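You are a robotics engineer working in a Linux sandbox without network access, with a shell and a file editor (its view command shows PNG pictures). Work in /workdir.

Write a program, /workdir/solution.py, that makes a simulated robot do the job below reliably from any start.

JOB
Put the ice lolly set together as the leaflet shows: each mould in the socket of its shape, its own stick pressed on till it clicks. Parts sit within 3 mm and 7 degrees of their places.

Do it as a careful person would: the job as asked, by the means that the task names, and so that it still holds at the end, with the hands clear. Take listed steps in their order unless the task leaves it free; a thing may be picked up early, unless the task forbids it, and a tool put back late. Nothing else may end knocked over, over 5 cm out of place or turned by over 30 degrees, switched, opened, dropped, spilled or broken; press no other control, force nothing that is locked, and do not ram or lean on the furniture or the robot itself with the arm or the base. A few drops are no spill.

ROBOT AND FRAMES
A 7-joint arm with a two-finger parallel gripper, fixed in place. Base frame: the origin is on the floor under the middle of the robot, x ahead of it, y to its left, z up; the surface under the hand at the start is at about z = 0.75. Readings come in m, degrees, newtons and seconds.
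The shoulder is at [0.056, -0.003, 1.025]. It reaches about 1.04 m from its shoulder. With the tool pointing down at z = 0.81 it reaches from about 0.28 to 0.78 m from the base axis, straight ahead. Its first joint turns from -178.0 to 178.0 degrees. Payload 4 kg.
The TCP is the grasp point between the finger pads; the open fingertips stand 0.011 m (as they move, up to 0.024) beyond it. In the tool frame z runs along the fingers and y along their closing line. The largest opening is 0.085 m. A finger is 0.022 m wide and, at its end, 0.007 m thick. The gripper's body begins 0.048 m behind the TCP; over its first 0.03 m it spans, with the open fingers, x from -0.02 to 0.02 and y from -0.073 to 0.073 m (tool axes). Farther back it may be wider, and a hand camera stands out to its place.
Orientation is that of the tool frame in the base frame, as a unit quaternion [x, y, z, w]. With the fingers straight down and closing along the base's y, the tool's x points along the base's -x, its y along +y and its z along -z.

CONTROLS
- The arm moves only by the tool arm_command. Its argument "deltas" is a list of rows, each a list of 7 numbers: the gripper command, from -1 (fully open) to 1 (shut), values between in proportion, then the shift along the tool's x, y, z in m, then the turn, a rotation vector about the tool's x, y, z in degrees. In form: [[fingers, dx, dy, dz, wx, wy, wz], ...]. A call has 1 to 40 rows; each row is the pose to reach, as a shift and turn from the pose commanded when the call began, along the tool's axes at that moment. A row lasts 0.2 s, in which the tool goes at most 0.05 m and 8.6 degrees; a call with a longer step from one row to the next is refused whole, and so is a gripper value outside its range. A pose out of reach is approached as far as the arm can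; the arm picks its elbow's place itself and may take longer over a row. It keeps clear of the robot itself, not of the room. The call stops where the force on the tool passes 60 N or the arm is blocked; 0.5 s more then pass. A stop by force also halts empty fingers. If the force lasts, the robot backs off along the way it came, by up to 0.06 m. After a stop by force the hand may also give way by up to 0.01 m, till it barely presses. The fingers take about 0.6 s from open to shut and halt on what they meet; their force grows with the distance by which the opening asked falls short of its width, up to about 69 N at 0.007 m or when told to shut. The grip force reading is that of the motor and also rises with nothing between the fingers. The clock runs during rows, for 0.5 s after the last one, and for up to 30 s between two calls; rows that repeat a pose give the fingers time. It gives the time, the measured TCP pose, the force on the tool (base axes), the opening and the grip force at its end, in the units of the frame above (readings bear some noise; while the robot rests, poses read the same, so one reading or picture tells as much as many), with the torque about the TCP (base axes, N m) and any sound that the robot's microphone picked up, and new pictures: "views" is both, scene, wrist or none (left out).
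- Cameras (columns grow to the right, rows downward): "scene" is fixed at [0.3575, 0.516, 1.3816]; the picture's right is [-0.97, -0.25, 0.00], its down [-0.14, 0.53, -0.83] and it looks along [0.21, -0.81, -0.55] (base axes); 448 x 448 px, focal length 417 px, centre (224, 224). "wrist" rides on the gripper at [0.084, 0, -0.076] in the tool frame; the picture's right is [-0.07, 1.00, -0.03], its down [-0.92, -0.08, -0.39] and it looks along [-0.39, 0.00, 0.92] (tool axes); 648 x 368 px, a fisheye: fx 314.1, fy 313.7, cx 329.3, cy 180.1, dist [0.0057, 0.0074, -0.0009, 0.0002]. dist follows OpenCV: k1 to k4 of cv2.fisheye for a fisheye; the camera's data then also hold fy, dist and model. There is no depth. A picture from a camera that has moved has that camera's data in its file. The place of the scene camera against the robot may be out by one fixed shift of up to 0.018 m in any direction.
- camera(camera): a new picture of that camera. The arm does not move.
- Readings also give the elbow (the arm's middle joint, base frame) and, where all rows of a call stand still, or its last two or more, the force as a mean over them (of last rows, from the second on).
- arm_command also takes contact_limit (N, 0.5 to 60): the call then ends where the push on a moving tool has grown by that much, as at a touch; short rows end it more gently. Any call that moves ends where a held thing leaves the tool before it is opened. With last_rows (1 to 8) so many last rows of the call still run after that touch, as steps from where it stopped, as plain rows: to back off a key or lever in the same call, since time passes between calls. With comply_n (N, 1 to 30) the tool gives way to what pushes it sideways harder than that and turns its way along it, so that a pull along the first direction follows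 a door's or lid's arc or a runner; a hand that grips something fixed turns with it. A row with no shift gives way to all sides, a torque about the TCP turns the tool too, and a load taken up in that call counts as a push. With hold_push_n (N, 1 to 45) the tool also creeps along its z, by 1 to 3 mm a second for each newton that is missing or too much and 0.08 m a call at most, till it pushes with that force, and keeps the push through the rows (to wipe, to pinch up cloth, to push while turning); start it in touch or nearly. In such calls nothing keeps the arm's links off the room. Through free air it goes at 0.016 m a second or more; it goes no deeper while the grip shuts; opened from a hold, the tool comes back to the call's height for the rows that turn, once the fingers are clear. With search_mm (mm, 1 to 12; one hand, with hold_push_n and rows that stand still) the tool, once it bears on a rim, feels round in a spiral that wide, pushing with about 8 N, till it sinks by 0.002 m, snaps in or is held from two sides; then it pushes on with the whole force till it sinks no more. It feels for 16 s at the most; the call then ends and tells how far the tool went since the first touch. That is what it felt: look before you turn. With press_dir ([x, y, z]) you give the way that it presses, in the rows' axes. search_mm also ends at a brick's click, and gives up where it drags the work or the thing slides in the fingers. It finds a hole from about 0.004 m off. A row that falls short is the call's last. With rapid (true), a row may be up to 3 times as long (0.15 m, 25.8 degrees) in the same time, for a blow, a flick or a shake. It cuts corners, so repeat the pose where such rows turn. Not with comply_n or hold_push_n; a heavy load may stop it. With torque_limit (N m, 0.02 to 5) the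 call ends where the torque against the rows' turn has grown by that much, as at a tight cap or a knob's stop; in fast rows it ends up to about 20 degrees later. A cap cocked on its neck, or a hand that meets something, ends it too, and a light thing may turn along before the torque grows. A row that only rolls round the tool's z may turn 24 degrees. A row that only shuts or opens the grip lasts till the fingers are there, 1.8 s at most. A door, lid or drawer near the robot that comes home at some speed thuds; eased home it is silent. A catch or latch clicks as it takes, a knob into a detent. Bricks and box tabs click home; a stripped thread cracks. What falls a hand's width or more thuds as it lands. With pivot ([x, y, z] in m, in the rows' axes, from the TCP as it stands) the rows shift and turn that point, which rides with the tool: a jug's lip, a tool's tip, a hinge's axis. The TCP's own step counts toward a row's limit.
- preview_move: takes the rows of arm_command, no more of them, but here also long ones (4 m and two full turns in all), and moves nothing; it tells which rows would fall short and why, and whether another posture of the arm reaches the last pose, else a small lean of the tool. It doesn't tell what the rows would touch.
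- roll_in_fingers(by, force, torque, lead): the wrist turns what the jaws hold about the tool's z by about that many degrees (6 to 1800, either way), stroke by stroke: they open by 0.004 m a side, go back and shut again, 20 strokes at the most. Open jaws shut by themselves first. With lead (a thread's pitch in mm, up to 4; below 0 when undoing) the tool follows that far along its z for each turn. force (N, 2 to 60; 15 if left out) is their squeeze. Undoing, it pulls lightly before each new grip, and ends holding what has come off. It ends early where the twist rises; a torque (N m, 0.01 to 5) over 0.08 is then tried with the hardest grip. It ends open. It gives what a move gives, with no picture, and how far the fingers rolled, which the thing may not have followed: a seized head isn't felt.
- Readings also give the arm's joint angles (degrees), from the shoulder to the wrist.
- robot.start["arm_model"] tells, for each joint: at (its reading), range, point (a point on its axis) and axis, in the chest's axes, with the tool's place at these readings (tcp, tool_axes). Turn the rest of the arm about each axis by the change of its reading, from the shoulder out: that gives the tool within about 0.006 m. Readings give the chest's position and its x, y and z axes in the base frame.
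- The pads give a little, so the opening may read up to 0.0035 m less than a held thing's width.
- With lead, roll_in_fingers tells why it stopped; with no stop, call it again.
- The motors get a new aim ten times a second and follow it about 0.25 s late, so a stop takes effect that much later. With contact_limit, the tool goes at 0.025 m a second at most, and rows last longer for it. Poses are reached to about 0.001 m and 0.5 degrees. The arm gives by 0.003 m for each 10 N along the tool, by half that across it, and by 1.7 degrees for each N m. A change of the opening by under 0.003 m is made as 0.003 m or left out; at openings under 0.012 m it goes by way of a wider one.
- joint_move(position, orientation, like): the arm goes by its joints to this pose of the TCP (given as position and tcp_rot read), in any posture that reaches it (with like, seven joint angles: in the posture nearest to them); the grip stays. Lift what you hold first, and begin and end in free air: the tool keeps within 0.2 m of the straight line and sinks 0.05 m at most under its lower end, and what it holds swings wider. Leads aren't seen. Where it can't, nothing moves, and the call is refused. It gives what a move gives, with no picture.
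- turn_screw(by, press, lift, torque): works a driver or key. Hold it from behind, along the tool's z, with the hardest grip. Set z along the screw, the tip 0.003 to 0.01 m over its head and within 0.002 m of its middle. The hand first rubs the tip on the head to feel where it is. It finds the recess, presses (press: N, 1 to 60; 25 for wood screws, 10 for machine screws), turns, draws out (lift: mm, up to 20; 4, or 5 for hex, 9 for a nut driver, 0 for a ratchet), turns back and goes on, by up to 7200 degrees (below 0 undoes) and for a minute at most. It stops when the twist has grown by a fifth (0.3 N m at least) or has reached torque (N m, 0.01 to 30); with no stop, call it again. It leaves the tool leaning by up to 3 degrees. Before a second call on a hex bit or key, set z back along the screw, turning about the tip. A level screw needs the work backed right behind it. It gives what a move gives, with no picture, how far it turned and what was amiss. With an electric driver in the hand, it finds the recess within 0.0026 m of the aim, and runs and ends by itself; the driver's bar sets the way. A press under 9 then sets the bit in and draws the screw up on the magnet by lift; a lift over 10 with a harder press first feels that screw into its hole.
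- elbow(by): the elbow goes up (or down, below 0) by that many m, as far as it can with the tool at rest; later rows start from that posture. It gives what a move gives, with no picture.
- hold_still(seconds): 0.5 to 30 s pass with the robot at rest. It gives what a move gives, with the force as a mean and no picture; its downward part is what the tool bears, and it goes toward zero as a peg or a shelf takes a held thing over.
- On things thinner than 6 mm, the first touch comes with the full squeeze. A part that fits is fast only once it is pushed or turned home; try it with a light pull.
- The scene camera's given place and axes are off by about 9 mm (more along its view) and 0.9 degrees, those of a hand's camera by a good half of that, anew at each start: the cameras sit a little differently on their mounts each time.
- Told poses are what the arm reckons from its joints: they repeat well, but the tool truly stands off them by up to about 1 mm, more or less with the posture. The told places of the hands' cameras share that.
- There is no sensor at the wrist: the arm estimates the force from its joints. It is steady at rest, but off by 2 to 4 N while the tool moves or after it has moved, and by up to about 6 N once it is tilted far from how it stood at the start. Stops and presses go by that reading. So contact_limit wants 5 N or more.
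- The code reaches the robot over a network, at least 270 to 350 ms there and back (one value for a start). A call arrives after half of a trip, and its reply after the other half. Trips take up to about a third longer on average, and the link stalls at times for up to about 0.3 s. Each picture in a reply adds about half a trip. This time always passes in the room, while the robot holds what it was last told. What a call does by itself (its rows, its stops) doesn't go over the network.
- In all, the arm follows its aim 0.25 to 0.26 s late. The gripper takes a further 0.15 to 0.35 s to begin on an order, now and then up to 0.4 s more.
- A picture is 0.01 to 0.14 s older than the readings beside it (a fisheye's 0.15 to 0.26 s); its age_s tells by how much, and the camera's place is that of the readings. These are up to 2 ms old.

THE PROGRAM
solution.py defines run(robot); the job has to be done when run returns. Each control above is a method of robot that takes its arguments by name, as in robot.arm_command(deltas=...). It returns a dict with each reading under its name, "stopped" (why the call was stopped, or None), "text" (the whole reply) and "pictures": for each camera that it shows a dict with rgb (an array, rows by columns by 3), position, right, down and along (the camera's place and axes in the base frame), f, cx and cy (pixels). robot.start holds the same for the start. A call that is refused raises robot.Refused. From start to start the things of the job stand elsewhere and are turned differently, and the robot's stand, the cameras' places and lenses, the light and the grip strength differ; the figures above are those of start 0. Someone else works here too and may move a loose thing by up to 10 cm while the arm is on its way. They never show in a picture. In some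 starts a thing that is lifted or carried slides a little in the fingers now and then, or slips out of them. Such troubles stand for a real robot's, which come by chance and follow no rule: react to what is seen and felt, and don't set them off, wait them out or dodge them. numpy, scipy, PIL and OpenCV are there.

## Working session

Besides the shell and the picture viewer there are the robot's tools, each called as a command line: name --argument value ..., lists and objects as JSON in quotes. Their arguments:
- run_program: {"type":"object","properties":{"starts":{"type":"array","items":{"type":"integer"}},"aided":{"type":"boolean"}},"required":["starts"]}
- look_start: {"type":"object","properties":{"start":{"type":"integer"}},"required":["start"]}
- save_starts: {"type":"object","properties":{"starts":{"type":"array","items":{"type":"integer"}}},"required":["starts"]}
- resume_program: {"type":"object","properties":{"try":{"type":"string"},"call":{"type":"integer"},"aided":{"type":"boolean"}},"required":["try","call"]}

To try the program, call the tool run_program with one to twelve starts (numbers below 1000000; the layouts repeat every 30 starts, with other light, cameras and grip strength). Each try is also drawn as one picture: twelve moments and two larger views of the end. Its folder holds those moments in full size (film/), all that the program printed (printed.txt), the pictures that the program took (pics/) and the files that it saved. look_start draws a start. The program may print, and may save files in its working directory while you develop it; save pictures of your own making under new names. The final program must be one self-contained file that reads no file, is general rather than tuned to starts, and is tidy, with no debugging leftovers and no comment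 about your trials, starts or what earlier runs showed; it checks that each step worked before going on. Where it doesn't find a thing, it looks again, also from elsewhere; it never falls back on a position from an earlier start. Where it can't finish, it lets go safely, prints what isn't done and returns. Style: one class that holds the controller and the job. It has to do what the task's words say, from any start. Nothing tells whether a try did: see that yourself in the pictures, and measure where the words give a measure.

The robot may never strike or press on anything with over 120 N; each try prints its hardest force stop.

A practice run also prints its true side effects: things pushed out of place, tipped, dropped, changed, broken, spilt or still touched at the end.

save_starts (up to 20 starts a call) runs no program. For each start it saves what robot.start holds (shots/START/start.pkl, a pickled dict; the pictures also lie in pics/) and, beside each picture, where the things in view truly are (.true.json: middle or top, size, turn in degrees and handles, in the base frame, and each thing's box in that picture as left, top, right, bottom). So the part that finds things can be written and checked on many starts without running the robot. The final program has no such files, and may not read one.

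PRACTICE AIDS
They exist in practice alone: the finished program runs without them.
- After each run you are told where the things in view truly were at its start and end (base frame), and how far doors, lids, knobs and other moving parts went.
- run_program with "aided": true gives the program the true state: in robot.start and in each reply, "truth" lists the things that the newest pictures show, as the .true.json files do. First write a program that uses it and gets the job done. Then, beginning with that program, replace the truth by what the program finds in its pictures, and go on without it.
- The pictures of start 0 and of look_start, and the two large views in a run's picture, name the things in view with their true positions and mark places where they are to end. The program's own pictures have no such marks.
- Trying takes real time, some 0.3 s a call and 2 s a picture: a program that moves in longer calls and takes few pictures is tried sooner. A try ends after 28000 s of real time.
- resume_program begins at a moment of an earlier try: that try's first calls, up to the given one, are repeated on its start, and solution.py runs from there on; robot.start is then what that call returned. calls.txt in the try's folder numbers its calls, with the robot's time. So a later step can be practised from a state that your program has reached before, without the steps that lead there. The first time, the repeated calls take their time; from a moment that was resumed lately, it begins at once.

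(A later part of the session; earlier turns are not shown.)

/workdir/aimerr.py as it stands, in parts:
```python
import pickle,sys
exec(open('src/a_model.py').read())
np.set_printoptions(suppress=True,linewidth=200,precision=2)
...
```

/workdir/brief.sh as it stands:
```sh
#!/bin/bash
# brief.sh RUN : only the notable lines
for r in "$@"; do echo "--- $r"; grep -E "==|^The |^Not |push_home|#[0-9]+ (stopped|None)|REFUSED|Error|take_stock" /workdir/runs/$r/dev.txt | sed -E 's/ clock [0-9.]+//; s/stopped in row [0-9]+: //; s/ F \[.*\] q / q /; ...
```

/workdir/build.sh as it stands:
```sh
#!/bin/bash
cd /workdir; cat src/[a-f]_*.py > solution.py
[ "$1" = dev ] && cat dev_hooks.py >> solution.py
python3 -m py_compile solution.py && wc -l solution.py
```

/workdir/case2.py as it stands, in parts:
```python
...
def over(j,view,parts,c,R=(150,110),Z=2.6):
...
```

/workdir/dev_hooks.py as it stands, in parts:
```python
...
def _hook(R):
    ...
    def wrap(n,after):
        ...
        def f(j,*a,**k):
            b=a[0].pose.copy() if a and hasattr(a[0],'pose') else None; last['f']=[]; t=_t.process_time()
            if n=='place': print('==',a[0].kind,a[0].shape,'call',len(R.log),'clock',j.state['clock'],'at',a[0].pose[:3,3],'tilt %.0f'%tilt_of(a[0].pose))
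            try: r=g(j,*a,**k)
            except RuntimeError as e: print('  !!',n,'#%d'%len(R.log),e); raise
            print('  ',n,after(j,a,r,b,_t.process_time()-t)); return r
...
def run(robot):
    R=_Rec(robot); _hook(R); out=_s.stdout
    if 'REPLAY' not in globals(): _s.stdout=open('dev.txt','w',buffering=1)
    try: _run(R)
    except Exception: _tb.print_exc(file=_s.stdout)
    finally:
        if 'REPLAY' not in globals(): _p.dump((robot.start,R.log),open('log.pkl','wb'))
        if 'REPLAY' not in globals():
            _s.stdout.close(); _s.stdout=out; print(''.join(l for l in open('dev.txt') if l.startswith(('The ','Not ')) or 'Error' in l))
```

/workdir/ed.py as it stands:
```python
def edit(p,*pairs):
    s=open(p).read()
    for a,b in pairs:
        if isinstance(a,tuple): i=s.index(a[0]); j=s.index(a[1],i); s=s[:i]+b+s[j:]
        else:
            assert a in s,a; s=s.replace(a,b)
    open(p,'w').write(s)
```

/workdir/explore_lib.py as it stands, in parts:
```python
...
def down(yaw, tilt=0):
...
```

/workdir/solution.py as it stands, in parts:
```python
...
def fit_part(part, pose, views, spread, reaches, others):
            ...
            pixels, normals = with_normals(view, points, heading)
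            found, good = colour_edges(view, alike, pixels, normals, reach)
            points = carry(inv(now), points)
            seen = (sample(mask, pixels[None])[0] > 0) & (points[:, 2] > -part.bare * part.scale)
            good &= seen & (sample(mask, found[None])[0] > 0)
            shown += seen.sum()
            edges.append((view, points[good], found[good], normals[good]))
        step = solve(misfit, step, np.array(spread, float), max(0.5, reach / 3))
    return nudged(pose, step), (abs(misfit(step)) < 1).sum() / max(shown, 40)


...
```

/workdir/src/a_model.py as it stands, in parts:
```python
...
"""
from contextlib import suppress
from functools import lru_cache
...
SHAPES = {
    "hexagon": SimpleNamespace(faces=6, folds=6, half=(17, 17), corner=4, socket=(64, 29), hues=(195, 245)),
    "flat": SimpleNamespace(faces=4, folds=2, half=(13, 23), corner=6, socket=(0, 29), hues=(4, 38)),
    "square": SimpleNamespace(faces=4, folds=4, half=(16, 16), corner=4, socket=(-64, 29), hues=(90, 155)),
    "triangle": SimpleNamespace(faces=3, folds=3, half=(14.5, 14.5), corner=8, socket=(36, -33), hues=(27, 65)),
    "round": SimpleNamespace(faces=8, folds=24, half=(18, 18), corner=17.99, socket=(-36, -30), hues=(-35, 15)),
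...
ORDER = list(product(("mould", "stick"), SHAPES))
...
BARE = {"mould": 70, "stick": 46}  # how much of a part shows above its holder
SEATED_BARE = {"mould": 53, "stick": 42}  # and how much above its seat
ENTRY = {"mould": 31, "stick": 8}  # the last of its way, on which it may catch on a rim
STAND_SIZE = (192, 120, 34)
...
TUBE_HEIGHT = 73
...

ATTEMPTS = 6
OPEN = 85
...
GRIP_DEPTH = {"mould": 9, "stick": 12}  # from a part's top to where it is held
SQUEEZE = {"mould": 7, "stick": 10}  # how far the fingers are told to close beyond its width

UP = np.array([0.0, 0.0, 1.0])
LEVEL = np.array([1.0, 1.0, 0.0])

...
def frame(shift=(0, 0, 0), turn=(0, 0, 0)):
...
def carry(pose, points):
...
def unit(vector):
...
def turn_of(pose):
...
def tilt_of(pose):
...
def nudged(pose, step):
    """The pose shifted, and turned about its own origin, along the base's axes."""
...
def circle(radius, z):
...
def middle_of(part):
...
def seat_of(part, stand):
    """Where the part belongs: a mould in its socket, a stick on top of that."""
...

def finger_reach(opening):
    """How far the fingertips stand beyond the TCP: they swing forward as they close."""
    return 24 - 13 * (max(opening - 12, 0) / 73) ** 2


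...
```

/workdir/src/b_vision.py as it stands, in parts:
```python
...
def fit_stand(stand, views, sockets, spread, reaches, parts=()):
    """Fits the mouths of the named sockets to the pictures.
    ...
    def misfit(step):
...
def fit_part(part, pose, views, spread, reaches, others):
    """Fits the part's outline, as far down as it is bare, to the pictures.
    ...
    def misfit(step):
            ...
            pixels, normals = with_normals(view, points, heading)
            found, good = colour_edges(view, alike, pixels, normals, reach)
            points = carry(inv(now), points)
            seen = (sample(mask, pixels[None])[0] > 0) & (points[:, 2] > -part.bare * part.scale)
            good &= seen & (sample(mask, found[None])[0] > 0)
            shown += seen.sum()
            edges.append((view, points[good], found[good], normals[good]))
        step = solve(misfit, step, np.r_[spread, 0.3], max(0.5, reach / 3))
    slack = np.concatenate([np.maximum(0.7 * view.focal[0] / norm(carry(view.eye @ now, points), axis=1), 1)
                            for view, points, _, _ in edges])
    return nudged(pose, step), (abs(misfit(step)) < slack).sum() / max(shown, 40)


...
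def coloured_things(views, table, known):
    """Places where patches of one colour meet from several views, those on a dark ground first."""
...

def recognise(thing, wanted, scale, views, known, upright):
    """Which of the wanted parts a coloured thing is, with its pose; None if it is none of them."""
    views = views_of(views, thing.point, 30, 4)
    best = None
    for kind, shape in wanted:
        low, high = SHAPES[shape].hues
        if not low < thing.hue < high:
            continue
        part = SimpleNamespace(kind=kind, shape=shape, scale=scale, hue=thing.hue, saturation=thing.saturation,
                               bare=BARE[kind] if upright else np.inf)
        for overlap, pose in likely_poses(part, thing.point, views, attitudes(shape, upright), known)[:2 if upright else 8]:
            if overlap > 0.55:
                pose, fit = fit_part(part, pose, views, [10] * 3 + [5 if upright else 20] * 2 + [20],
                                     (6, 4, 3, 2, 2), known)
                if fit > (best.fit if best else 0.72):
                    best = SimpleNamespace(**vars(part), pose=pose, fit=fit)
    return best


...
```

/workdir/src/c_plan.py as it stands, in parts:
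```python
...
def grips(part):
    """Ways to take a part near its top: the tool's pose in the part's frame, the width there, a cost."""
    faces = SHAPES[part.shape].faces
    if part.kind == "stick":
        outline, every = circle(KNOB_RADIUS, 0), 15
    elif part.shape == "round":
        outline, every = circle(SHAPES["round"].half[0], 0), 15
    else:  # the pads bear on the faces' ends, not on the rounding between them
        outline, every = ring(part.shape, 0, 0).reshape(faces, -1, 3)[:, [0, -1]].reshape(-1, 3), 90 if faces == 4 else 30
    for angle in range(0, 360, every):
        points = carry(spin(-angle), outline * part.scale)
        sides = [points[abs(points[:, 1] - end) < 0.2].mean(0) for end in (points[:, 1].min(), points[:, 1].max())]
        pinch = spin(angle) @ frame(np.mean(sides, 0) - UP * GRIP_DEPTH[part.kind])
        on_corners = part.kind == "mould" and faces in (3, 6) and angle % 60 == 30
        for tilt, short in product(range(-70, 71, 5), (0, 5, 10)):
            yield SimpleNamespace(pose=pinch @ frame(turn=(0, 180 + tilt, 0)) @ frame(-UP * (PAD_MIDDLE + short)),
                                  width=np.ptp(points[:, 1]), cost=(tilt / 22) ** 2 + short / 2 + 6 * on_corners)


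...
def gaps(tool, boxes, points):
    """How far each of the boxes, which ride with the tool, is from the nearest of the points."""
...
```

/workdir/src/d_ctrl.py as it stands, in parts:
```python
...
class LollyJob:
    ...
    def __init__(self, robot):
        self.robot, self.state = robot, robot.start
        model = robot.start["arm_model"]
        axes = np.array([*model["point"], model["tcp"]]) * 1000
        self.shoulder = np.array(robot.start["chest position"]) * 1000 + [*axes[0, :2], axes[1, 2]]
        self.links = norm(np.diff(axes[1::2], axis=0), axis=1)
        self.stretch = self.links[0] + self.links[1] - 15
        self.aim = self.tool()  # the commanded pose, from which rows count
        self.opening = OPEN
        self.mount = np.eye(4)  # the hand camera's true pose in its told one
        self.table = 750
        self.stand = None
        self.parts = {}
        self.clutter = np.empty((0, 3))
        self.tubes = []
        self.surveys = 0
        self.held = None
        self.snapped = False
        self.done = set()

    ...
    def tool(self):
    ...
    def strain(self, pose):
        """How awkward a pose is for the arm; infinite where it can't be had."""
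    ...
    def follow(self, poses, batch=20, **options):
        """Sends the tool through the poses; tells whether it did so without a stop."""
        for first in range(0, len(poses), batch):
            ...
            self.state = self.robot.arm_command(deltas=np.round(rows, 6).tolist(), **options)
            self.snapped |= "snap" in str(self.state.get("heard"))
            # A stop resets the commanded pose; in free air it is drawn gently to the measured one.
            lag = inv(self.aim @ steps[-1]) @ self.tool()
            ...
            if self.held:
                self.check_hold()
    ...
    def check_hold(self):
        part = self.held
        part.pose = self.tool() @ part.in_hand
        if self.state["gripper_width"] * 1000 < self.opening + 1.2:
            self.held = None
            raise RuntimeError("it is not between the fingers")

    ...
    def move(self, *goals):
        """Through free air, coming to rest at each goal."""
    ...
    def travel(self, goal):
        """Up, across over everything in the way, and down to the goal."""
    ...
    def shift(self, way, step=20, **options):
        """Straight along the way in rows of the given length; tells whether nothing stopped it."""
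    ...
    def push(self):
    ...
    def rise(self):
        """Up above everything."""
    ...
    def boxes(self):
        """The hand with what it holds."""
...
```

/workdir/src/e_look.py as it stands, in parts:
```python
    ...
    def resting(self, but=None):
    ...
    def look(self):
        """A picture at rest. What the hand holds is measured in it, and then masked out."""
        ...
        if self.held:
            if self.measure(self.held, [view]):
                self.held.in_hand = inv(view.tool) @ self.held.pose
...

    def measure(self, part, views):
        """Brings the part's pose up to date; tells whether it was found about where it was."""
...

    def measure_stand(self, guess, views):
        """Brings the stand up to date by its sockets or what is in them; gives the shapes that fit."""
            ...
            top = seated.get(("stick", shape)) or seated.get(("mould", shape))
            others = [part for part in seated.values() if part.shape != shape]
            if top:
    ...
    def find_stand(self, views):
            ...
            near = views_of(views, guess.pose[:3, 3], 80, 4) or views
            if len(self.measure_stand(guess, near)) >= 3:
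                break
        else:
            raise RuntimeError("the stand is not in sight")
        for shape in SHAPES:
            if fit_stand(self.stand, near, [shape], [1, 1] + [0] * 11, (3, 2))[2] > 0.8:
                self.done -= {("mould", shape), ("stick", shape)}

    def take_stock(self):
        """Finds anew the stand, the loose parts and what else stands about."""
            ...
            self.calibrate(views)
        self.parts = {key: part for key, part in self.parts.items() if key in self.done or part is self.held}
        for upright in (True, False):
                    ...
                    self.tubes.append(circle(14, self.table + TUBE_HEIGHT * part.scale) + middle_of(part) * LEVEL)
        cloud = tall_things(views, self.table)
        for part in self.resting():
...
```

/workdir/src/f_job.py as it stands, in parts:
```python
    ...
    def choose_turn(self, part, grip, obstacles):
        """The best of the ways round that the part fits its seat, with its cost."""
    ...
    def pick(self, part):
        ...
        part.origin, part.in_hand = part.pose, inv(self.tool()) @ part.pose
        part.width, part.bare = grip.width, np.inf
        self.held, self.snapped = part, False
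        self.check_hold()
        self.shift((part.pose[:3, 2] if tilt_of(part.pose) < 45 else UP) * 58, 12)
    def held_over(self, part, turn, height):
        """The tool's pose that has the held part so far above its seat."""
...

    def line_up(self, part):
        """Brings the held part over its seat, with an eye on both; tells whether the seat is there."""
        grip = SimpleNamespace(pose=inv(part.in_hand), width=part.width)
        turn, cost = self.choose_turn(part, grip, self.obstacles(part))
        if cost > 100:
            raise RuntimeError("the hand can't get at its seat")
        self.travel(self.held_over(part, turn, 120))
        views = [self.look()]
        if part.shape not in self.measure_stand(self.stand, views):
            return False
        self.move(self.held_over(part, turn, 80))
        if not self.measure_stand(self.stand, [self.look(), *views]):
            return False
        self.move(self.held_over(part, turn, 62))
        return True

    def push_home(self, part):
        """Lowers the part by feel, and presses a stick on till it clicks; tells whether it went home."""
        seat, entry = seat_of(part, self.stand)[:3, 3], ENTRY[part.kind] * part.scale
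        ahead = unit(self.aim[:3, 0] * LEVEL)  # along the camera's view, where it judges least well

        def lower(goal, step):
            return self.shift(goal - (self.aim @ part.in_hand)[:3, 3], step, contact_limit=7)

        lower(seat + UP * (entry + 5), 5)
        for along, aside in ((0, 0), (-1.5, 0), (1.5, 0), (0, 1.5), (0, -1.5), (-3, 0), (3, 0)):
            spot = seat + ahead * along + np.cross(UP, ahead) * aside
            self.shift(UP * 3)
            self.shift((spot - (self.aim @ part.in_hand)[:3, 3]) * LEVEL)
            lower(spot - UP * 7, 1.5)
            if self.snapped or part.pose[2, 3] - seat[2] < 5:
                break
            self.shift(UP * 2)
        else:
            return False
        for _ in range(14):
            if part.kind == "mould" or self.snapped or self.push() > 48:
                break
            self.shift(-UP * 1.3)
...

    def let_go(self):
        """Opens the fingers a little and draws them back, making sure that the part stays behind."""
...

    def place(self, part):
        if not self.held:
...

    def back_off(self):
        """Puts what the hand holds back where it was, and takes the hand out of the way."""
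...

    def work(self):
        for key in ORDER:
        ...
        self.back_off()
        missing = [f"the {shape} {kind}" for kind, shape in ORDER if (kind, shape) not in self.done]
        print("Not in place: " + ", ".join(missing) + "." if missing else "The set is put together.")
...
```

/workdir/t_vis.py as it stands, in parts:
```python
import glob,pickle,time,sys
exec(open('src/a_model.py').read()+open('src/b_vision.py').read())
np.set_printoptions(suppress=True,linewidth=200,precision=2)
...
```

```bash
cd /workdir && cp v/b_vision.bak src/b_vision.py && python3 - <<'E'
from ed import edit
edit('src/b_vision.py',
("""    return nudged(pose, step), (abs(misfit(step)) < 1).sum() / max(shown, 40)
""","""    slack = np.concatenate([np.maximum(0.7 * view.focal[0] / norm(carry(view.eye @ now, points), axis=1), 1)
                            for view, points, _, _ in edges])
    return nudged(pose, step), (abs(misfit(step)) < slack).sum() / max(shown, 40)
"""),
("def recognise(thing, wanted, scale, views, known, upright):","def recognise(thing, wanted, stand, views, known, upright):"),
("""    best = None
    for kind, shape in wanted:""","""    bare = SEATED_BARE if norm((thing.point - stand.pose[:3, 3]) * LEVEL) < 85 else BARE
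    best = None
    for kind, shape in wanted:"""),
("""shape=shape, scale=scale, hue=thing.hue, saturation=thing.saturation,
                               bare=BARE[kind] if""","""shape=shape, scale=stand.scale, hue=thing.hue, saturation=thing.saturation,
                               bare=bare[kind] if"""))
edit('src/a_model.py',
("from contextlib import suppress","from collections import Counter\nfrom contextlib import suppress"),
('ENTRY = {"mould": 31, "stick": 8}  # the last of its way, on which it may catch on a rim','ENTRY = {"mould": 31, "stick": 22}  # the last of its way, on which it may touch'),
("ATTEMPTS = 6","ATTEMPTS = 5"),
("""close beyond its width
""","""close beyond its width
PRESSES = {"mould": (7,), "stick": (12, 25, 45)}  # in newtons, tried in turn till a part is home
GIVE = 0.3  # how far the arm yields to a newton along the tool
"""),
("""def finger_reach(""",'''def is_home(part, stand):
    """Whether the part's pose is that of its seat, as nearly as pictures can tell."""
    off = inv(seat_of(part, stand)) @ part.pose
    fold = 360 / SHAPES[part.shape].folds
    twist = (turn_of(off)[2] + fold / 2) % fold - fold / 2
    return norm(off[:2, 3]) < 4 and off[2, 3] < 3 and abs(twist) < 10 and tilt_of(off) < 7


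def finger_reach('''))
edit('src/c_plan.py',
("""                                  width=np.ptp(points[:, 1]), cost=(tilt / 22) ** 2 + short / 2 + 6 * on_corners)""",
"""                                  width=np.ptp(points[:, 1]), cost=lean + short / 2 + 6 * on_corners)"""),
("""            yield SimpleNamespace(pose=pinch""","""            lean = max(tilt / 15, -tilt / 24) ** 2  # dearer where the camera would see the part end on
            yield SimpleNamespace(pose=pinch"""))
edit('src/e_look.py',
(("    def measure(self, part","    def measure_stand"),'''    def measure(self, part, views, firm=False):
        """Brings the part's pose up to date; tells whether it was found about where it was.

        In a firm hold a part is only expected to slide up or down.
        """
        others = self.resting(part)
        spread, good, fair = ([0.15, 0.15, 4, 0.15, 0.15, 0.7], 0.45, 0.45) if firm else ([2] * 5 + [4], 0.85, 0.6)
        pose, fit = fit_part(part, part.pose, views, spread, (14, 10) * firm + (8, 5, 3, 2, 2), others)
        if fit < good:
            far_pose, far_fit = fit_part(part, part.pose, views, [8] * 6, (28, 22, 16, 12, 8, 5, 3, 2, 2), others)
            if far_fit > max(fit + 0.15, 0.6):
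                pose, fit = far_pose, far_fit
        if fit > fair:
            part.pose = pose
        return fit > fair

'''),
("self.measure(self.held, [view]):","self.measure(self.held, [view], self.held.firm):"),
("if part.shape != shape]","if part is not top]"),
("""            if len(self.measure_stand(guess, near)) >= 3:
                break""","""            seen = self.measure_stand(guess, near)
            if len(seen) >= 3:
                break"""),
("""        for shape in SHAPES:
            if fit_stand(self.stand, near""","""        for shape in SHAPES.keys() - seen:
            if fit_stand(self.stand, near"""),
(("        self.parts = {key: part for","        cloud = tall_things"),'''        self.find_parts(views)
'''),
("    def take_stock(self):",'''    def find_parts(self, views):
        """Finds the loose parts, and notes those that have come to rest in their seats."""
        self.parts = {key: part for key, part in self.parts.items() if key in self.done or part is self.held}
        for upright in (True, False):
            for thing in coloured_things(views, self.table, self.resting()):
                wanted = [key for key in ORDER if key not in self.parts]
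                part = recognise(thing, wanted, self.stand, views, self.resting(), upright)
                if not part:
                    continue
                self.parts[part.kind, part.shape] = part
                if is_home(part, self.stand) and (part.kind == "mould" or part.shape in self.clicked):
                    self.done.add((part.kind, part.shape))
                elif part.bare == BARE["stick"]:
                    self.tubes.append(circle(14, self.table + TUBE_HEIGHT * part.scale) + middle_of(part) * LEVEL)

    def take_stock(self):'''))
edit('src/d_ctrl.py',
("        self.snapped = False\n","        self.clicked = set()\n"),
("""            self.snapped |= "snap" in str(self.state.get("heard"))
""",""),
("""        part.pose = self.tool() @ part.in_hand
""","""        part.pose = self.tool() @ part.in_hand
        if part.kind == "stick" and "snap" in str(self.state.get("heard")):
            self.clicked.add(part.shape)
"""))
edit('src/f_job.py',
("""        part.width, part.bare = grip.width, np.inf
        self.held, self.snapped = part, False
""","""        part.width, part.bare, part.firm = grip.width, np.inf, tilt_of(part.pose) < 4
        self.held = part
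"""),
(("    def line_up(","    def let_go("),'''    def line_up(self, part):
        """Brings the held part over its seat, with an eye on both; tells whether the stand is there."""
        obstacles = self.obstacles(part)
        turn, cost = self.choose_turn(part, SimpleNamespace(pose=inv(part.in_hand), width=part.width), obstacles)
        if cost > 100:
            raise RuntimeError("the hand can't get at its seat")
        beside = [self.held_over(part, turn, 120) @ frame((0, side, 0)) for side in (-70, 70)]
        self.travel(min(beside, key=lambda pose: self.strain(pose) + over(gaps(pose, self.boxes(), obstacles), 60, 30)))
        views = [self.look()]
        if not self.measure_stand(self.stand, views):
            return False
        self.move(self.held_over(part, turn, 120), self.held_over(part, turn, 80))
        seen = self.measure_stand(self.stand, [self.look(), *views])
        if part.shape not in seen and len(seen) < 3:
            return False
        self.move(self.held_over(part, turn, 62))
        return True

    def push_home(self, part):
        """Lowers the part by feel, and presses a stick on till it clicks; tells whether it went home."""
        seat = seat_of(part, self.stand)[:3, 3]
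        ahead = unit(self.aim[:3, 0] * LEVEL)  # along the camera's view, where it judges least well

        def way_to(goal):
            return goal - (self.aim @ part.in_hand)[:3, 3]

        self.shift(way_to(seat + UP * (ENTRY[part.kind] * part.scale + 3)), 5, contact_limit=7)
        for along, aside in ((0, 0), (-1.5, 0), (1.5, 0), (0, 1.5), (0, -1.5), (-3, 0), (3, 0)):
            spot = seat + ahead * along + np.cross(UP, ahead) * aside
            self.shift(UP * (4 + GIVE * abs(self.push())))
            self.shift(way_to(spot) * LEVEL)
            for force in PRESSES[part.kind]:
                self.shift(way_to(spot - UP * (4 + GIVE * force)), 1.5, contact_limit=force)
                if part.shape in self.clicked or part.kind == "mould" and part.pose[2, 3] < seat[2] + 5:
                    return True
        return False

'''),
(("    def place(","    def back_off("),'''    def place(self, key):
        if key not in self.parts:
            raise RuntimeError("it is not in sight")
        part = self.parts[key]
        if abs(self.state["joint angles"][2]) > 40:
            self.rise()
        self.pick(part)
        for _ in range(3):
            if not self.line_up(part):
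                self.take_stock()
            elif self.due() != key:
                raise RuntimeError("it has left its place")
            elif self.push_home(part):
                break
            else:
                part.firm = False
                self.shift(UP * 70, 12)
        else:
            raise RuntimeError("it does not go in")
        part.bare = SEATED_BARE[part.kind]
        self.let_go()
        self.done.add(key)
        self.check_seat(part)

    def check_seat(self, part):
        """Makes sure, from two sides, that the part has stayed in its seat."""
        views = [self.look()]
        inward = np.sign(self.aim[:3, 1] @ (self.stand.pose - self.aim)[:3, 3] + 1e-6) * self.aim[:3, 1]
        self.shift(UP * 25 + inward * 50)
        views.append(self.look())
        seen = self.measure_stand(self.stand, views)
        if part.shape in seen:
            return
        if part.kind == "mould" and self.measure(part, views) and not is_home(part, self.stand):
            self.done.remove((part.kind, part.shape))
        self.take_stock()

'''),
(("    def work(self):","        missing = "),'''    def due(self):
        return next((key for key in ORDER if key not in self.done), None)

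    def work(self):
        """Places the parts in their order, and looks everything over after any trouble and at the end."""
        tries, sure = Counter(), False
        while tries[key := self.due()] < ATTEMPTS:
            tries[key] += 1
            try:
                if not (sure and key):
                    self.take_stock()
                if not self.due():
                    break
                if key == self.due():
                    self.place(key)
                sure = True
            except (RuntimeError, self.robot.Refused) as trouble:
                print(f"At the {key[1]} {key[0]}: {trouble}." if key else f"At the last look: {trouble}.")
                self.back_off()
                sure = False
        self.back_off()
'''))
E
./build.sh dev; cat case2.py | head -30
```

```text
1247 solution.py
from case import *
def over(j,view,parts,c,R=(150,110),Z=2.6):
    c=project(view,c); M=np.float32([[Z,0,-Z*(c[0]-R[0])],[0,Z,-Z*(c[1]-R[1])]])
    im=cv2.warpAffine(np.uint8(np.clip(view.rgb[...,::-1]*(0.7+0.3*view.free[...,None]),0,255)),M,(int(2*R[0]*Z),int(2*R[1]*Z)))
    for part in parts:
        P,H=silhouette(view,solids_of(part,part.pose)); k=carry(inv(part.pose),P)[:,2]>-part.bare*part.scale; px,nm=with_normals(view,P[k],H[k]); f,good=colour_edges(view,likeness(view,part),px,nm,2)
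        for p,q,g in list(zip(px,f,good))[::2]: cv2.circle(im,np.int32(M@[*(q if g else p),1]),1,(255,0,255) if g else (0,0,255),-1)
    return im
if __name__=='__main__':
    ims=[]
    for a in sys.argv[1:]:
        j,name,(guess,views)=load(a+':-1' if 0 else a); b=j.stand.pose.copy(); r=j.measure_stand(guess,views); print(a,r,(j.stand.pose-b)[:2,3],[(k[1][0],round(p.hue),round(p.saturation,2)) for k,p in j.parts.items() if k in j.done])
        ims.append(over(j,views[0],[j.parts[k] for k in j.done],j.stand.pose[:3,3]+UP*45))
    if len(ims)%2: ims.append(ims[0]*0)
    cv2.imwrite('v/c.png',np.vstack([np.hstack(ims[i:i+2]) for i in range(0,len(ims),2)]))
```

```bash
cd /workdir && python3 - <<'E'
from ed import edit
edit('src/e_look.py',('elif part.bare == BARE["stick"]:','elif upright and part.kind == "stick":'))
edit('src/f_job.py',
('''if part.shape in self.clicked or part.kind == "mould" and part.pose[2, 3] < seat[2] + 5:''','''if part.shape in self.clicked if part.kind == "stick" else part.pose[2, 3] < seat[2] + 5:'''),
("""                self.take_stock()
            elif self.due() != key:
                raise RuntimeError("it has left its place")
""","""                self.take_stock()
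                if self.due() != key:
                    raise RuntimeError("an earlier part has left its seat")
"""),
(("    def check_seat(","    def back_off("),'''    def check_seat(self, part):
        """Makes sure that the part has stayed in its seat; in doubt, everything is looked over."""
        views = [self.look()]
        if part.shape not in self.measure_stand(self.stand, views):
            if part.kind == "mould" and self.measure(part, views) and not is_home(part, self.stand):
                self.done.remove((part.kind, part.shape))
            self.take_stock()

'''))
edit('dev_hooks.py',("if n=='place': print('==',a[0].kind,a[0].shape,'call',len(R.log),'clock',j.state['clock'],'at',a[0].pose[:3,3],'tilt %.0f'%tilt_of(a[0].pose))",
"if n=='place' and a[0] in j.parts: p=j.parts[a[0]]; print('==',p.kind,p.shape,'call',len(R.log),'clock',j.state['clock'],'at',p.pose[:3,3],'tilt %.0f'%tilt_of(p.pose))"),
("('The ','Not ')","('The ','Not ','At ')"))
edit('brief.sh',('==|^The |^Not |push','==|^The |^Not |^At |push'),('/^==|^The|^Not|take','/^==|^The|^Not|^At|take'))
E
./build.sh dev; python3 case2.py 016_start2_131:1 016_start2_158:1 016_start2_250:1 016_start2_312:1 016_start6_177:0 016_start6_188:1 016_start3_289:1 016_start3_264:1 2>&1 | cut -c1-130
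```

```text
1242 solution.py
016_start2_131:1 {'triangle', 'flat'} [-0.7  -0.17] [('f', 24, np.float64(0.76)), ('h', 215, np.float64(0.63)), ('s', 122, np.floa
016_start2_158:1 {'hexagon', 'round', 'triangle', 'square'} [-0.06  0.17] [('t', 44, np.float64(0.75)), ('f', 24, np.float64(0.76)
016_start2_250:1 {'triangle', 'round'} [-0.61 -0.4 ] [('t', 44, np.float64(0.75)), ('f', 24, np.float64(0.76)), ('r', -5, np.float
016_start2_312:1 {'hexagon', 'round', 'triangle', 'flat'} [0.14 0.04] [('t', 44, np.float64(0.75)), ('f', 24, np.float64(0.76)), (
016_start6_177:0 {'square', 'round', 'triangle', 'flat'} [0.21 0.09] [('r', 3, np.float64(0.66)), ('s', 135, np.float64(0.51)), ('
016_start6_188:1 {'triangle', 'round'} [ 0.32 -0.79] [('r', 3, np.float64(0.66)), ('s', 135, np.float64(0.51)), ('f', 27, np.float
016_start3_289:1 {'square', 'round', 'flat'} [-0.61  0.48] [('r', -1, np.float64(0.71)), ('s', 131, np.float64(0.59)), ('h', 209, 
016_start3_264:1 {'hexagon', 'round', 'triangle'} [-0.53 -0.13] [('r', -1, np.float64(0.71)), ('s', 131, np.float64(0.59)), ('h', 
```

run_program --starts '[1,6,4,7,8,11]' --aided true

```text
start 1: the program ran to its end; ended at 129 s after 57 calls; force stops 0; side effects: lolly hexagon is still touched; picture: runs/017_start1/film.png
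truly, at the start (base frame, m): lolly stand middle [0.494, -0.188, 0.77], turned -124.0 degrees; round lolly mould middle [0.547, 0.123, 0.813], turned 122.0 degrees; square lolly mould middle [0.68, 0.003, 0.813], turned -64.0 degrees; flat lolly mould middle [0.511, 0.036, 0.813], turned 146.0 degrees; hexagon lolly mould middle [0.635, 0.091, 0.813], turned -5.0 degrees; triangle lolly mould middle [0.595, 0.007, 0.813], turned -41.0 degrees; round lolly stick middle [0.45, -0.494, 0.823], turned -97.0 degrees; square lolly stick middle [0.448, -0.4, 0.823], turned -122.0 degrees; flat lolly stick middle [0.537, -0.402, 0.823], turned -57.0 degrees; hexagon lolly stick middle [0.618, -0.431, 0.823], turned -82.0 degrees; triangle lolly stick middle [0.544, -0.496, 0.823], turned -117.0 degrees; stick board middle [0.518, -0.474, 0.788], turned -97.0 degrees; porridge oats box middle [0.241, -0.723, 0.856], turned -31.0 degrees
truly, at the end (base frame, m): lolly stand middle [0.494, -0.188, 0.77], turned -124.0 degrees; round lolly mould middle [0.547, 0.123, 0.813], turned 122.0 degrees; square lolly mould middle [0.68, 0.003, 0.813], turned -64.0 degrees; flat lolly mould middle [0.511, 0.036, 0.813], turned 146.0 degrees; hexagon lolly mould middle [0.546, -0.222, 0.92], turned -124.0 degrees; triangle lolly mould middle [0.595, 0.007, 0.813], turned -41.0 degrees; round lolly stick middle [0.45, -0.494, 0.823], turned -97.0 degrees; square lolly stick middle [0.448, -0.4, 0.823], turned -122.0 degrees; flat lolly stick middle [0.537, -0.402, 0.823], turned -57.0 degrees; hexagon lolly stick middle [0.618, -0.431, 0.823], turned -82.0 degrees; triangle lolly stick middle [0.544, -0.496, 0.823], turned -117.0 degrees; stick board middle [0.518, -0.474, 0.788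], turned -97.0 degrees; lolly leaflet middle [0.855, -0.249, 0.887], turned -94.0 degrees; mould board middle [0.603, 0.08, 0.768], turned -104.0 degrees
truly, parts that move: kitchen scale tare button slides from 0 (shut) to 2 (open) mm: -0 at the start, -0 to -0 on the way, -0 at the end
TypeError: can't multiply sequence by non-int of type 'numpy.bool'

start 6: the program ran to its end; ended at 134 s after 56 calls; force stops 0; side effects: lolly hexagon is still touched; picture: runs/017_start6/film.png
truly, at the start (base frame, m): lolly stand middle [0.587, -0.143, 0.756], turned 71.0 degrees; round lolly mould middle [0.663, 0.131, 0.799], turned -156.0 degrees; square lolly mould middle [0.687, 0.036, 0.799], turned 5.0 degrees; flat lolly mould middle [0.53, 0.104, 0.799], turned 133.0 degrees; hexagon lolly mould middle [0.584, 0.181, 0.799], turned -93.0 degrees; triangle lolly mould middle [0.606, 0.057, 0.799], turned -67.0 degrees; round lolly stick middle [0.455, -0.561, 0.809], turned -105.0 degrees; square lolly stick middle [0.466, -0.468, 0.809], turned -130.0 degrees; flat lolly stick middle [0.553, -0.482, 0.809], turned -65.0 degrees; hexagon lolly stick middle [0.628, -0.522, 0.809], turned -90.0 degrees; triangle lolly stick middle [0.547, -0.576, 0.809], turned -125.0 degrees; spray bottle middle [0.371, -0.129, 0.875], turned 63.0 degrees; mould board middle [0.629, 0.127, 0.755], turned -117.0 degrees; kitchen roll middle [0.304, -0.299, 0.855], turned 67.0 degrees
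truly, at the end (base frame, m): lolly stand middle [0.587, -0.143, 0.756], turned 71.0 degrees; round lolly mould middle [0.663, 0.131, 0.799], turned -156.0 degrees; square lolly mould middle [0.687, 0.036, 0.799], turned 5.0 degrees; flat lolly mould middle [0.53, 0.104, 0.799], turned 133.0 degrees; hexagon lolly mould middle [0.593, -0.147, 0.904], turned -49.0 degrees; triangle lolly mould middle [0.606, 0.057, 0.799], turned -67.0 degrees; round lolly stick middle [0.455, -0.561, 0.809], turned -105.0 degrees; square lolly stick middle [0.466, -0.468, 0.809], turned -130.0 degrees; flat lolly stick middle [0.553, -0.482, 0.809], turned -65.0 degrees; hexagon lolly stick middle [0.628, -0.522, 0.809], turned -90.0 degrees; triangle lolly stick middle [0.547, -0.576, 0.809], turned -125.0 degrees; spray bottle middle [0.371, -0.129, 0.875], turned 63.0 degrees; lolly leaflet middle [0.868, -0.226, 0.873], turned -99.0 degrees; mould board middle [0.629, 0.127, 0.755], turned -117.0 degrees; kitchen roll middle [0.304, -0.299, 0.855], turned 67.0 degrees; stick board middle [0.525, -0.551, 0.774], turned -105.0 degrees
truly, parts that move: kitchen scale tare button slides from 0 (shut) to 2 (open) mm: -0 at the start, -0 to -0 on the way, -0 at the end
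TypeError: can't multiply sequence by non-int of type 'numpy.bool'

start 4: the program ran to its end; ended at 134 s after 56 calls; force stops 0; side effects: lolly hexagon is still touched; picture: runs/017_start4/film.png
truly, at the start (base frame, m): lolly stand middle [0.573, 0.096, 0.774], turned 164.0 degrees; round lolly mould middle [0.618, 0.407, 0.819], turned 149.0 degrees; square lolly mould middle [0.686, 0.331, 0.819], turned 121.0 degrees; flat lolly mould middle [0.508, 0.319, 0.819], turned 161.0 degrees; hexagon lolly mould middle [0.522, 0.416, 0.819], turned 2.0 degrees; triangle lolly mould middle [0.601, 0.312, 0.819], turned -39.0 degrees; round lolly stick middle [0.64, -0.228, 0.829], turned 168.0 degrees; square lolly stick middle [0.607, -0.144, 0.829], turned -94.0 degrees; flat lolly stick middle [0.689, -0.101, 0.829], turned -29.0 degrees; hexagon lolly stick middle [0.777, -0.088, 0.829], turned -54.0 degrees; triangle lolly stick middle [0.742, -0.184, 0.829], turned -89.0 degrees; stick board middle [0.708, -0.177, 0.793], turned -69.0 degrees
truly, at the end (base frame, m): lolly stand middle [0.573, 0.096, 0.774], turned 164.0 degrees; round lolly mould middle [0.618, 0.407, 0.819], turned 149.0 degrees; square lolly mould middle [0.686, 0.331, 0.819], turned 121.0 degrees; flat lolly mould middle [0.508, 0.319, 0.819], turned 161.0 degrees; hexagon lolly mould middle [0.456, 0.137, 0.923], turned -16.0 degrees; triangle lolly mould middle [0.601, 0.312, 0.819], turned -39.0 degrees; round lolly stick middle [0.64, -0.228, 0.829], turned 168.0 degrees; square lolly stick middle [0.607, -0.144, 0.829], turned -94.0 degrees; flat lolly stick middle [0.689, -0.101, 0.829], turned -29.0 degrees; hexagon lolly stick middle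 [0.777, -0.088, 0.829], turned -54.0 degrees; triangle lolly stick middle [0.742, -0.184, 0.829], turned -89.0 degrees; mould board middle [0.589, 0.388, 0.773], turned -89.0 degrees; stick board middle [0.708, -0.177, 0.793], turned -69.0 degrees
truly, parts that move: kitchen scale tare button slides from 0 (shut) to 2 (open) mm: -0 at the start, -0 to -0 on the way, -0 at the end
TypeError: can't multiply sequence by non-int of type 'numpy.bool'

start 7: the program ran to its end; ended at 120 s after 53 calls; force stops 0; side effects: lolly hexagon is still touched; picture: runs/017_start7/film.png
truly, at the start (base frame, m): lolly stand middle [0.622, 0.172, 0.759], turned 167.0 degrees; round lolly mould middle [0.57, -0.112, 0.808], turned -122.0 degrees; square lolly mould middle [0.508, -0.019, 0.808], turned -68.0 degrees; flat lolly mould middle [0.704, -0.034, 0.808], turned -28.0 degrees; hexagon lolly mould middle [0.674, -0.137, 0.808], turned 142.0 degrees; triangle lolly mould middle [0.604, -0.011, 0.808], turned 132.0 degrees; round lolly stick middle [0.673, 0.486, 0.819], turned 78.0 degrees; square lolly stick middle [0.666, 0.379, 0.819], turned 53.0 degrees; flat lolly stick middle [0.566, 0.389, 0.819], turned 118.0 degrees; hexagon lolly stick middle [0.477, 0.429, 0.819], turned 93.0 degrees; triangle lolly stick middle [0.567, 0.497, 0.819], turned 58.0 degrees; mould board middle [0.605, -0.096, 0.757], turned 82.0 degrees
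truly, at the end (base frame, m): lolly stand middle [0.622, 0.172, 0.759], turned 167.0 degrees; round lolly mould middle [0.57, -0.112, 0.808], turned -122.0 degrees; square lolly mould middle [0.508, -0.019, 0.808], turned -68.0 degrees; flat lolly mould middle [0.704, -0.034, 0.808], turned -28.0 degrees; hexagon lolly mould middle [0.565, 0.225, 0.91], turned 107.0 degrees; triangle lolly mould middle [0.604, -0.011, 0.808], turned 132.0 degrees; round lolly stick middle [0.673, 0.486, 0.819], turned 78.0 degrees; square lolly stick middle [0.666, 0.379, 0.819], turned 53.0 degrees; flat lolly stick middle [0.566, 0.389, 0.819], turned 118.0 degrees; hexagon lolly stick middle [0.477, 0.429, 0.819], turned 93.0 degrees; triangle lolly stick middle [0.567, 0.497, 0.819], turned 58.0 degrees; stick board middle [0.593, 0.47, 0.779], turned 78.0 degrees; lolly leaflet middle [0.892, 0.163, 0.873], turned -85.0 degrees; mould board middle [0.605, -0.096, 0.757], turned 82.0 degrees; large lid middle [0.893, 0.479, 0.806], turned -62.0 degrees
TypeError: can't multiply sequence by non-int of type 'numpy.bool'

start 8: the program ran to its end; ended at 127 s after 55 calls; force stops 0; side effects: lolly hexagon is still touched; picture: runs/017_start8/film.png
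truly, at the start (base frame, m): lolly stand middle [0.648, 0.047, 0.77], turned -158.0 degrees; round lolly mould middle [0.638, 0.325, 0.82], turned -122.0 degrees; square lolly mould middle [0.728, 0.256, 0.82], turned -127.0 degrees; flat lolly mould middle [0.537, 0.207, 0.82], turned 171.0 degrees; hexagon lolly mould middle [0.532, 0.314, 0.82], turned 157.0 degrees; triangle lolly mould middle [0.639, 0.217, 0.82], turned -29.0 degrees; round lolly stick middle [0.658, -0.286, 0.831], turned -61.0 degrees; square lolly stick middle [0.593, -0.2, 0.831], turned -86.0 degrees; flat lolly stick middle [0.692, -0.132, 0.83], turned -87.0 degrees; hexagon lolly stick middle [0.771, -0.114, 0.831], turned -46.0 degrees; triangle lolly stick middle [0.747, -0.225, 0.831], turned -81.0 degrees; mould board middle [0.611, 0.298, 0.768], turned -79.0 degrees; kitchen scale middle [0.377, 0.634, 0.761], turned -120.0 degrees
truly, at the end (base frame, m): lolly stand middle [0.648, 0.047, 0.77], turned -158.0 degrees; round lolly mould middle [0.638, 0.325, 0.82], turned -122.0 degrees; square lolly mould middle [0.728, 0.256, 0.82], turned -127.0 degrees; flat lolly mould middle [0.537, 0.207, 0.82], turned 171.0 degrees; hexagon lolly mould middle [0.57, 0.057, 0.926], turned 142.0 degrees; triangle lolly mould middle [0.639, 0.217, 0.82], turned -29.0 degrees; round lolly stick middle [0.658, -0.286, 0.831], turned -61.0 degrees; square lolly stick middle [0.593, -0.2, 0.831], turned -86.0 degrees; flat lolly stick middle [0.692, -0.132, 0.83], turned -87.0 degrees; hexagon lolly stick middle [0.771, -0.114, 0.831], turned -46.0 degrees; triangle lolly stick middle [0.747, -0.225, 0.831], turned -81.0 degrees; mould board middle [0.611, 0.298, 0.768], turned -79.0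 degrees; stick board middle [0.708, -0.222, 0.791], turned -61.0 degrees; lolly leaflet middle [0.943, 0.129, 0.885], turned -79.0 degrees
truly, parts that move: kitchen scale tare button slides from 0 (shut) to 2 (open) mm: -0 at the start, -0 to -0 on the way, -0 at the end
TypeError: can't multiply sequence by non-int of type 'numpy.bool'

start 11: the program ran to its end; ended at 130 s after 56 calls; force stops 0; side effects: lolly hexagon is still touched; picture: runs/017_start11/film.png
truly, at the start (base frame, m): lolly stand middle [0.497, 0.167, 0.765], turned 15.0 degrees; round lolly mould middle [0.564, 0.537, 0.809], turned 47.0 degrees; square lolly mould middle [0.654, 0.488, 0.809], turned -127.0 degrees; flat lolly mould middle [0.49, 0.417, 0.809], turned -180.0 degrees; hexagon lolly mould middle [0.47, 0.512, 0.809], turned -173.0 degrees; triangle lolly mould middle [0.58, 0.441, 0.809], turned -20.0 degrees; round lolly stick middle [0.517, -0.126, 0.82], turned -94.0 degrees; square lolly stick middle [0.51, -0.029, 0.82], turned -119.0 degrees; flat lolly stick middle [0.602, -0.026, 0.82], turned -54.0 degrees; hexagon lolly stick middle [0.685, -0.069, 0.819], turned 116.0 degrees; triangle lolly stick middle [0.614, -0.124, 0.82], turned -114.0 degrees; stick board middle [0.587, -0.103, 0.783], turned -94.0 degrees; mould board middle [0.544, 0.509, 0.763], turned -70.0 degrees
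truly, at the end (base frame, m): lolly stand middle [0.497, 0.167, 0.765], turned 15.0 degrees; round lolly mould middle [0.564, 0.537, 0.809], turned 47.0 degrees; square lolly mould middle [0.654, 0.488, 0.809], turned -127.0 degrees; flat lolly mould middle [0.49, 0.417, 0.809], turned -180.0 degrees; hexagon lolly mould middle [0.48, 0.228, 0.918], turned -164.0 degrees; triangle lolly mould middle [0.58, 0.441, 0.809], turned -20.0 degrees; round lolly stick middle [0.517, -0.126, 0.82], turned -94.0 degrees; square lolly stick middle [0.51, -0.029, 0.82], turned -119.0 degrees; flat lolly stick middle [0.602, -0.026, 0.82], turned -54.0 degrees; hexagon lolly stick middle [0.685, -0.069, 0.819], turned 116.0 degrees; triangle lolly stick middle [0.614, -0.124, 0.82], turned -114.0 degrees; mould board middle [0.544, 0.509, 0.763], turned -70.0 degrees; stick board middle [0.587, -0.103, 0.783], turned -94.0 degrees; lolly leaflet middle [0.873, 0.224, 0.881], turned -83.0 degrees
truly, parts that move: kitchen scale tare button slides from 0 (shut) to 2 (open) mm: -0 at the start, -0 to -0 on the way, -0 at the end
TypeError: can't multiply sequence by non-int of type 'numpy.bool'
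```

```bash
cd /workdir && python3 - <<'E'
from ed import edit
edit('src/e_look.py',("(14, 10) * firm + (8, 5, 3, 2, 2)","(14 if firm else 8, 8, 5, 3, 2, 2)"))
edit('src/f_job.py',("except (RuntimeError, self.robot.Refused) as trouble","except (RuntimeError, ValueError, self.robot.Refused) as trouble"))
E
./build.sh dev; rm -rf runs/017_*
```

```text
1242 solution.py
```

run_program --starts '[6]' --aided true

```text
start 6: the program ran to its end; ended at 725 s after 333 calls; force stops 0; side effects: none; picture: runs/018_start6/film.png
truly, at the start (base frame, m): lolly stand middle [0.587, -0.143, 0.756], turned 71.0 degrees; round lolly mould middle [0.663, 0.131, 0.799], turned -156.0 degrees; square lolly mould middle [0.687, 0.036, 0.799], turned 5.0 degrees; flat lolly mould middle [0.53, 0.104, 0.799], turned 133.0 degrees; hexagon lolly mould middle [0.584, 0.181, 0.799], turned -93.0 degrees; triangle lolly mould middle [0.606, 0.057, 0.799], turned -67.0 degrees; round lolly stick middle [0.455, -0.561, 0.809], turned -105.0 degrees; square lolly stick middle [0.466, -0.468, 0.809], turned -130.0 degrees; flat lolly stick middle [0.553, -0.482, 0.809], turned -65.0 degrees; hexagon lolly stick middle [0.628, -0.522, 0.809], turned -90.0 degrees; triangle lolly stick middle [0.547, -0.576, 0.809], turned -125.0 degrees; spray bottle middle [0.371, -0.129, 0.875], turned 63.0 degrees; mould board middle [0.629, 0.127, 0.755], turned -117.0 degrees; kitchen roll middle [0.304, -0.299, 0.855], turned 67.0 degrees
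truly, at the end (base frame, m): lolly stand middle [0.587, -0.143, 0.756], turned 71.0 degrees; round lolly mould middle [0.603, -0.183, 0.784], turned 145.0 degrees; square lolly mould middle [0.542, -0.19, 0.784], turned -110.0 degrees; flat lolly mould middle [0.562, -0.134, 0.784], turned -109.0 degrees; hexagon lolly mould middle [0.582, -0.078, 0.784], turned -50.0 degrees; triangle lolly mould middle [0.627, -0.122, 0.784], turned -171.0 degrees; round lolly stick middle [0.603, -0.183, 0.82], turned -45.0 degrees; square lolly stick middle [0.542, -0.19, 0.82], turned -18.0 degrees; flat lolly stick middle [0.562, -0.134, 0.82], turned -109.0 degrees; hexagon lolly stick middle [0.582, -0.078, 0.82], turned -109.0 degrees; triangle lolly stick middle [0.627, -0.121, 0.82], turned -49.0 degrees; kitchen roll middle [0.304, -0.299, 0.855], turned 67.0 degrees
truly, parts that move: kitchen scale tare button slides from 0 (shut) to 2 (open) mm: -0 at the start, -0 to -0 on the way, -0 at the end
The set is put together.
```

```bash
cd /workdir; ./brief.sh $(ls runs | tail -1)
```

```text
--- 018_start6

 take_stock #42 stand [ 587.1 -142.3 771.5] [ 0. 0. 71.] k 0.925 parts 10 rm:1.00/0 sm:1.00/0 ss:0.97/1 fm:1.00/0 tm:1.00/1 rs:0.99/1 hm:1.00/0 fs:0.99/1 hs:0.96/1 ts:0.97/1
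== mould hexagon call 42 at [584.2 181. 839.4] tilt 0 #63 touch None push_home True off [-0.1 0.5 0.4] q [-14. 42. -9. 88. 8. 50. 12.]
== mould flat call 71 at [530.2 104.5 839.5] tilt 0 #89 touch None push_home True off [ 0.2 -0.5 0.8] q [-22. 44. -16. 88. 20. 52. 69.]
== mould square call 97 at [687.5 36. 839.5] tilt 0 #115 touch None push_home True off [-0. 0.1 0.4] q [ -9. 42. 21. 89. -17. 52. -75.]
== mould triangle call 123 at [604.5 56.8 838.9] tilt 1 #142 touch None push_home True off [ 0.7 -0.2 -1.3] q [ -8. 48. 6. 74. -5. 58. -36.]
== mould round call 150 at [662.6 131.2 839.3] tilt 0 #167 touch None push_home True off [ 0.3 0.2 -1.1] q [-15. 47. 7. 77. -5. 55. -27.]
== stick hexagon call 175 at [ 629.2 -522.4 852.2] tilt 1 #192 None snap push_home True off [ 0.7 -0.2 -2.4] q [ 15. 36. 18. 98. 12. 39. -73.]
== stick flat call 200 at [ 553.5 -482.4 852.5] tilt 1 #217 None snap push_home True off [ 1. -0.2 -1.3] q [ -0. 37. 14. 92. 2. 48. -69.]
== stick square call 225 at [ 466.2 -468. 852.6] tilt 1 #243 touch snap push_home True off [ 1. -0.6 -0.6] q [-25. 39. -5. 86. 3. 55. 15.]
== stick triangle call 251 at [ 547. -576.6 853. ] tilt 1 #268 touch snap push_home True off [ 0.7 -0.3 -0.3] q [-32. 40. -18. 92. -5. 36. 49.]
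== stick round call 276 at [ 455.2 -561.1 852.8] tilt 1 #293 None snap push_home True off [ 1. -0.4 -1.2] q [-26. 40. -6. 86. -2. 46. 33.]
 take_stock #330 stand [ 587.3 -141.8 771.5] [ 0. 0. 71.] k 0.925 parts 10 
The set is put together.
```

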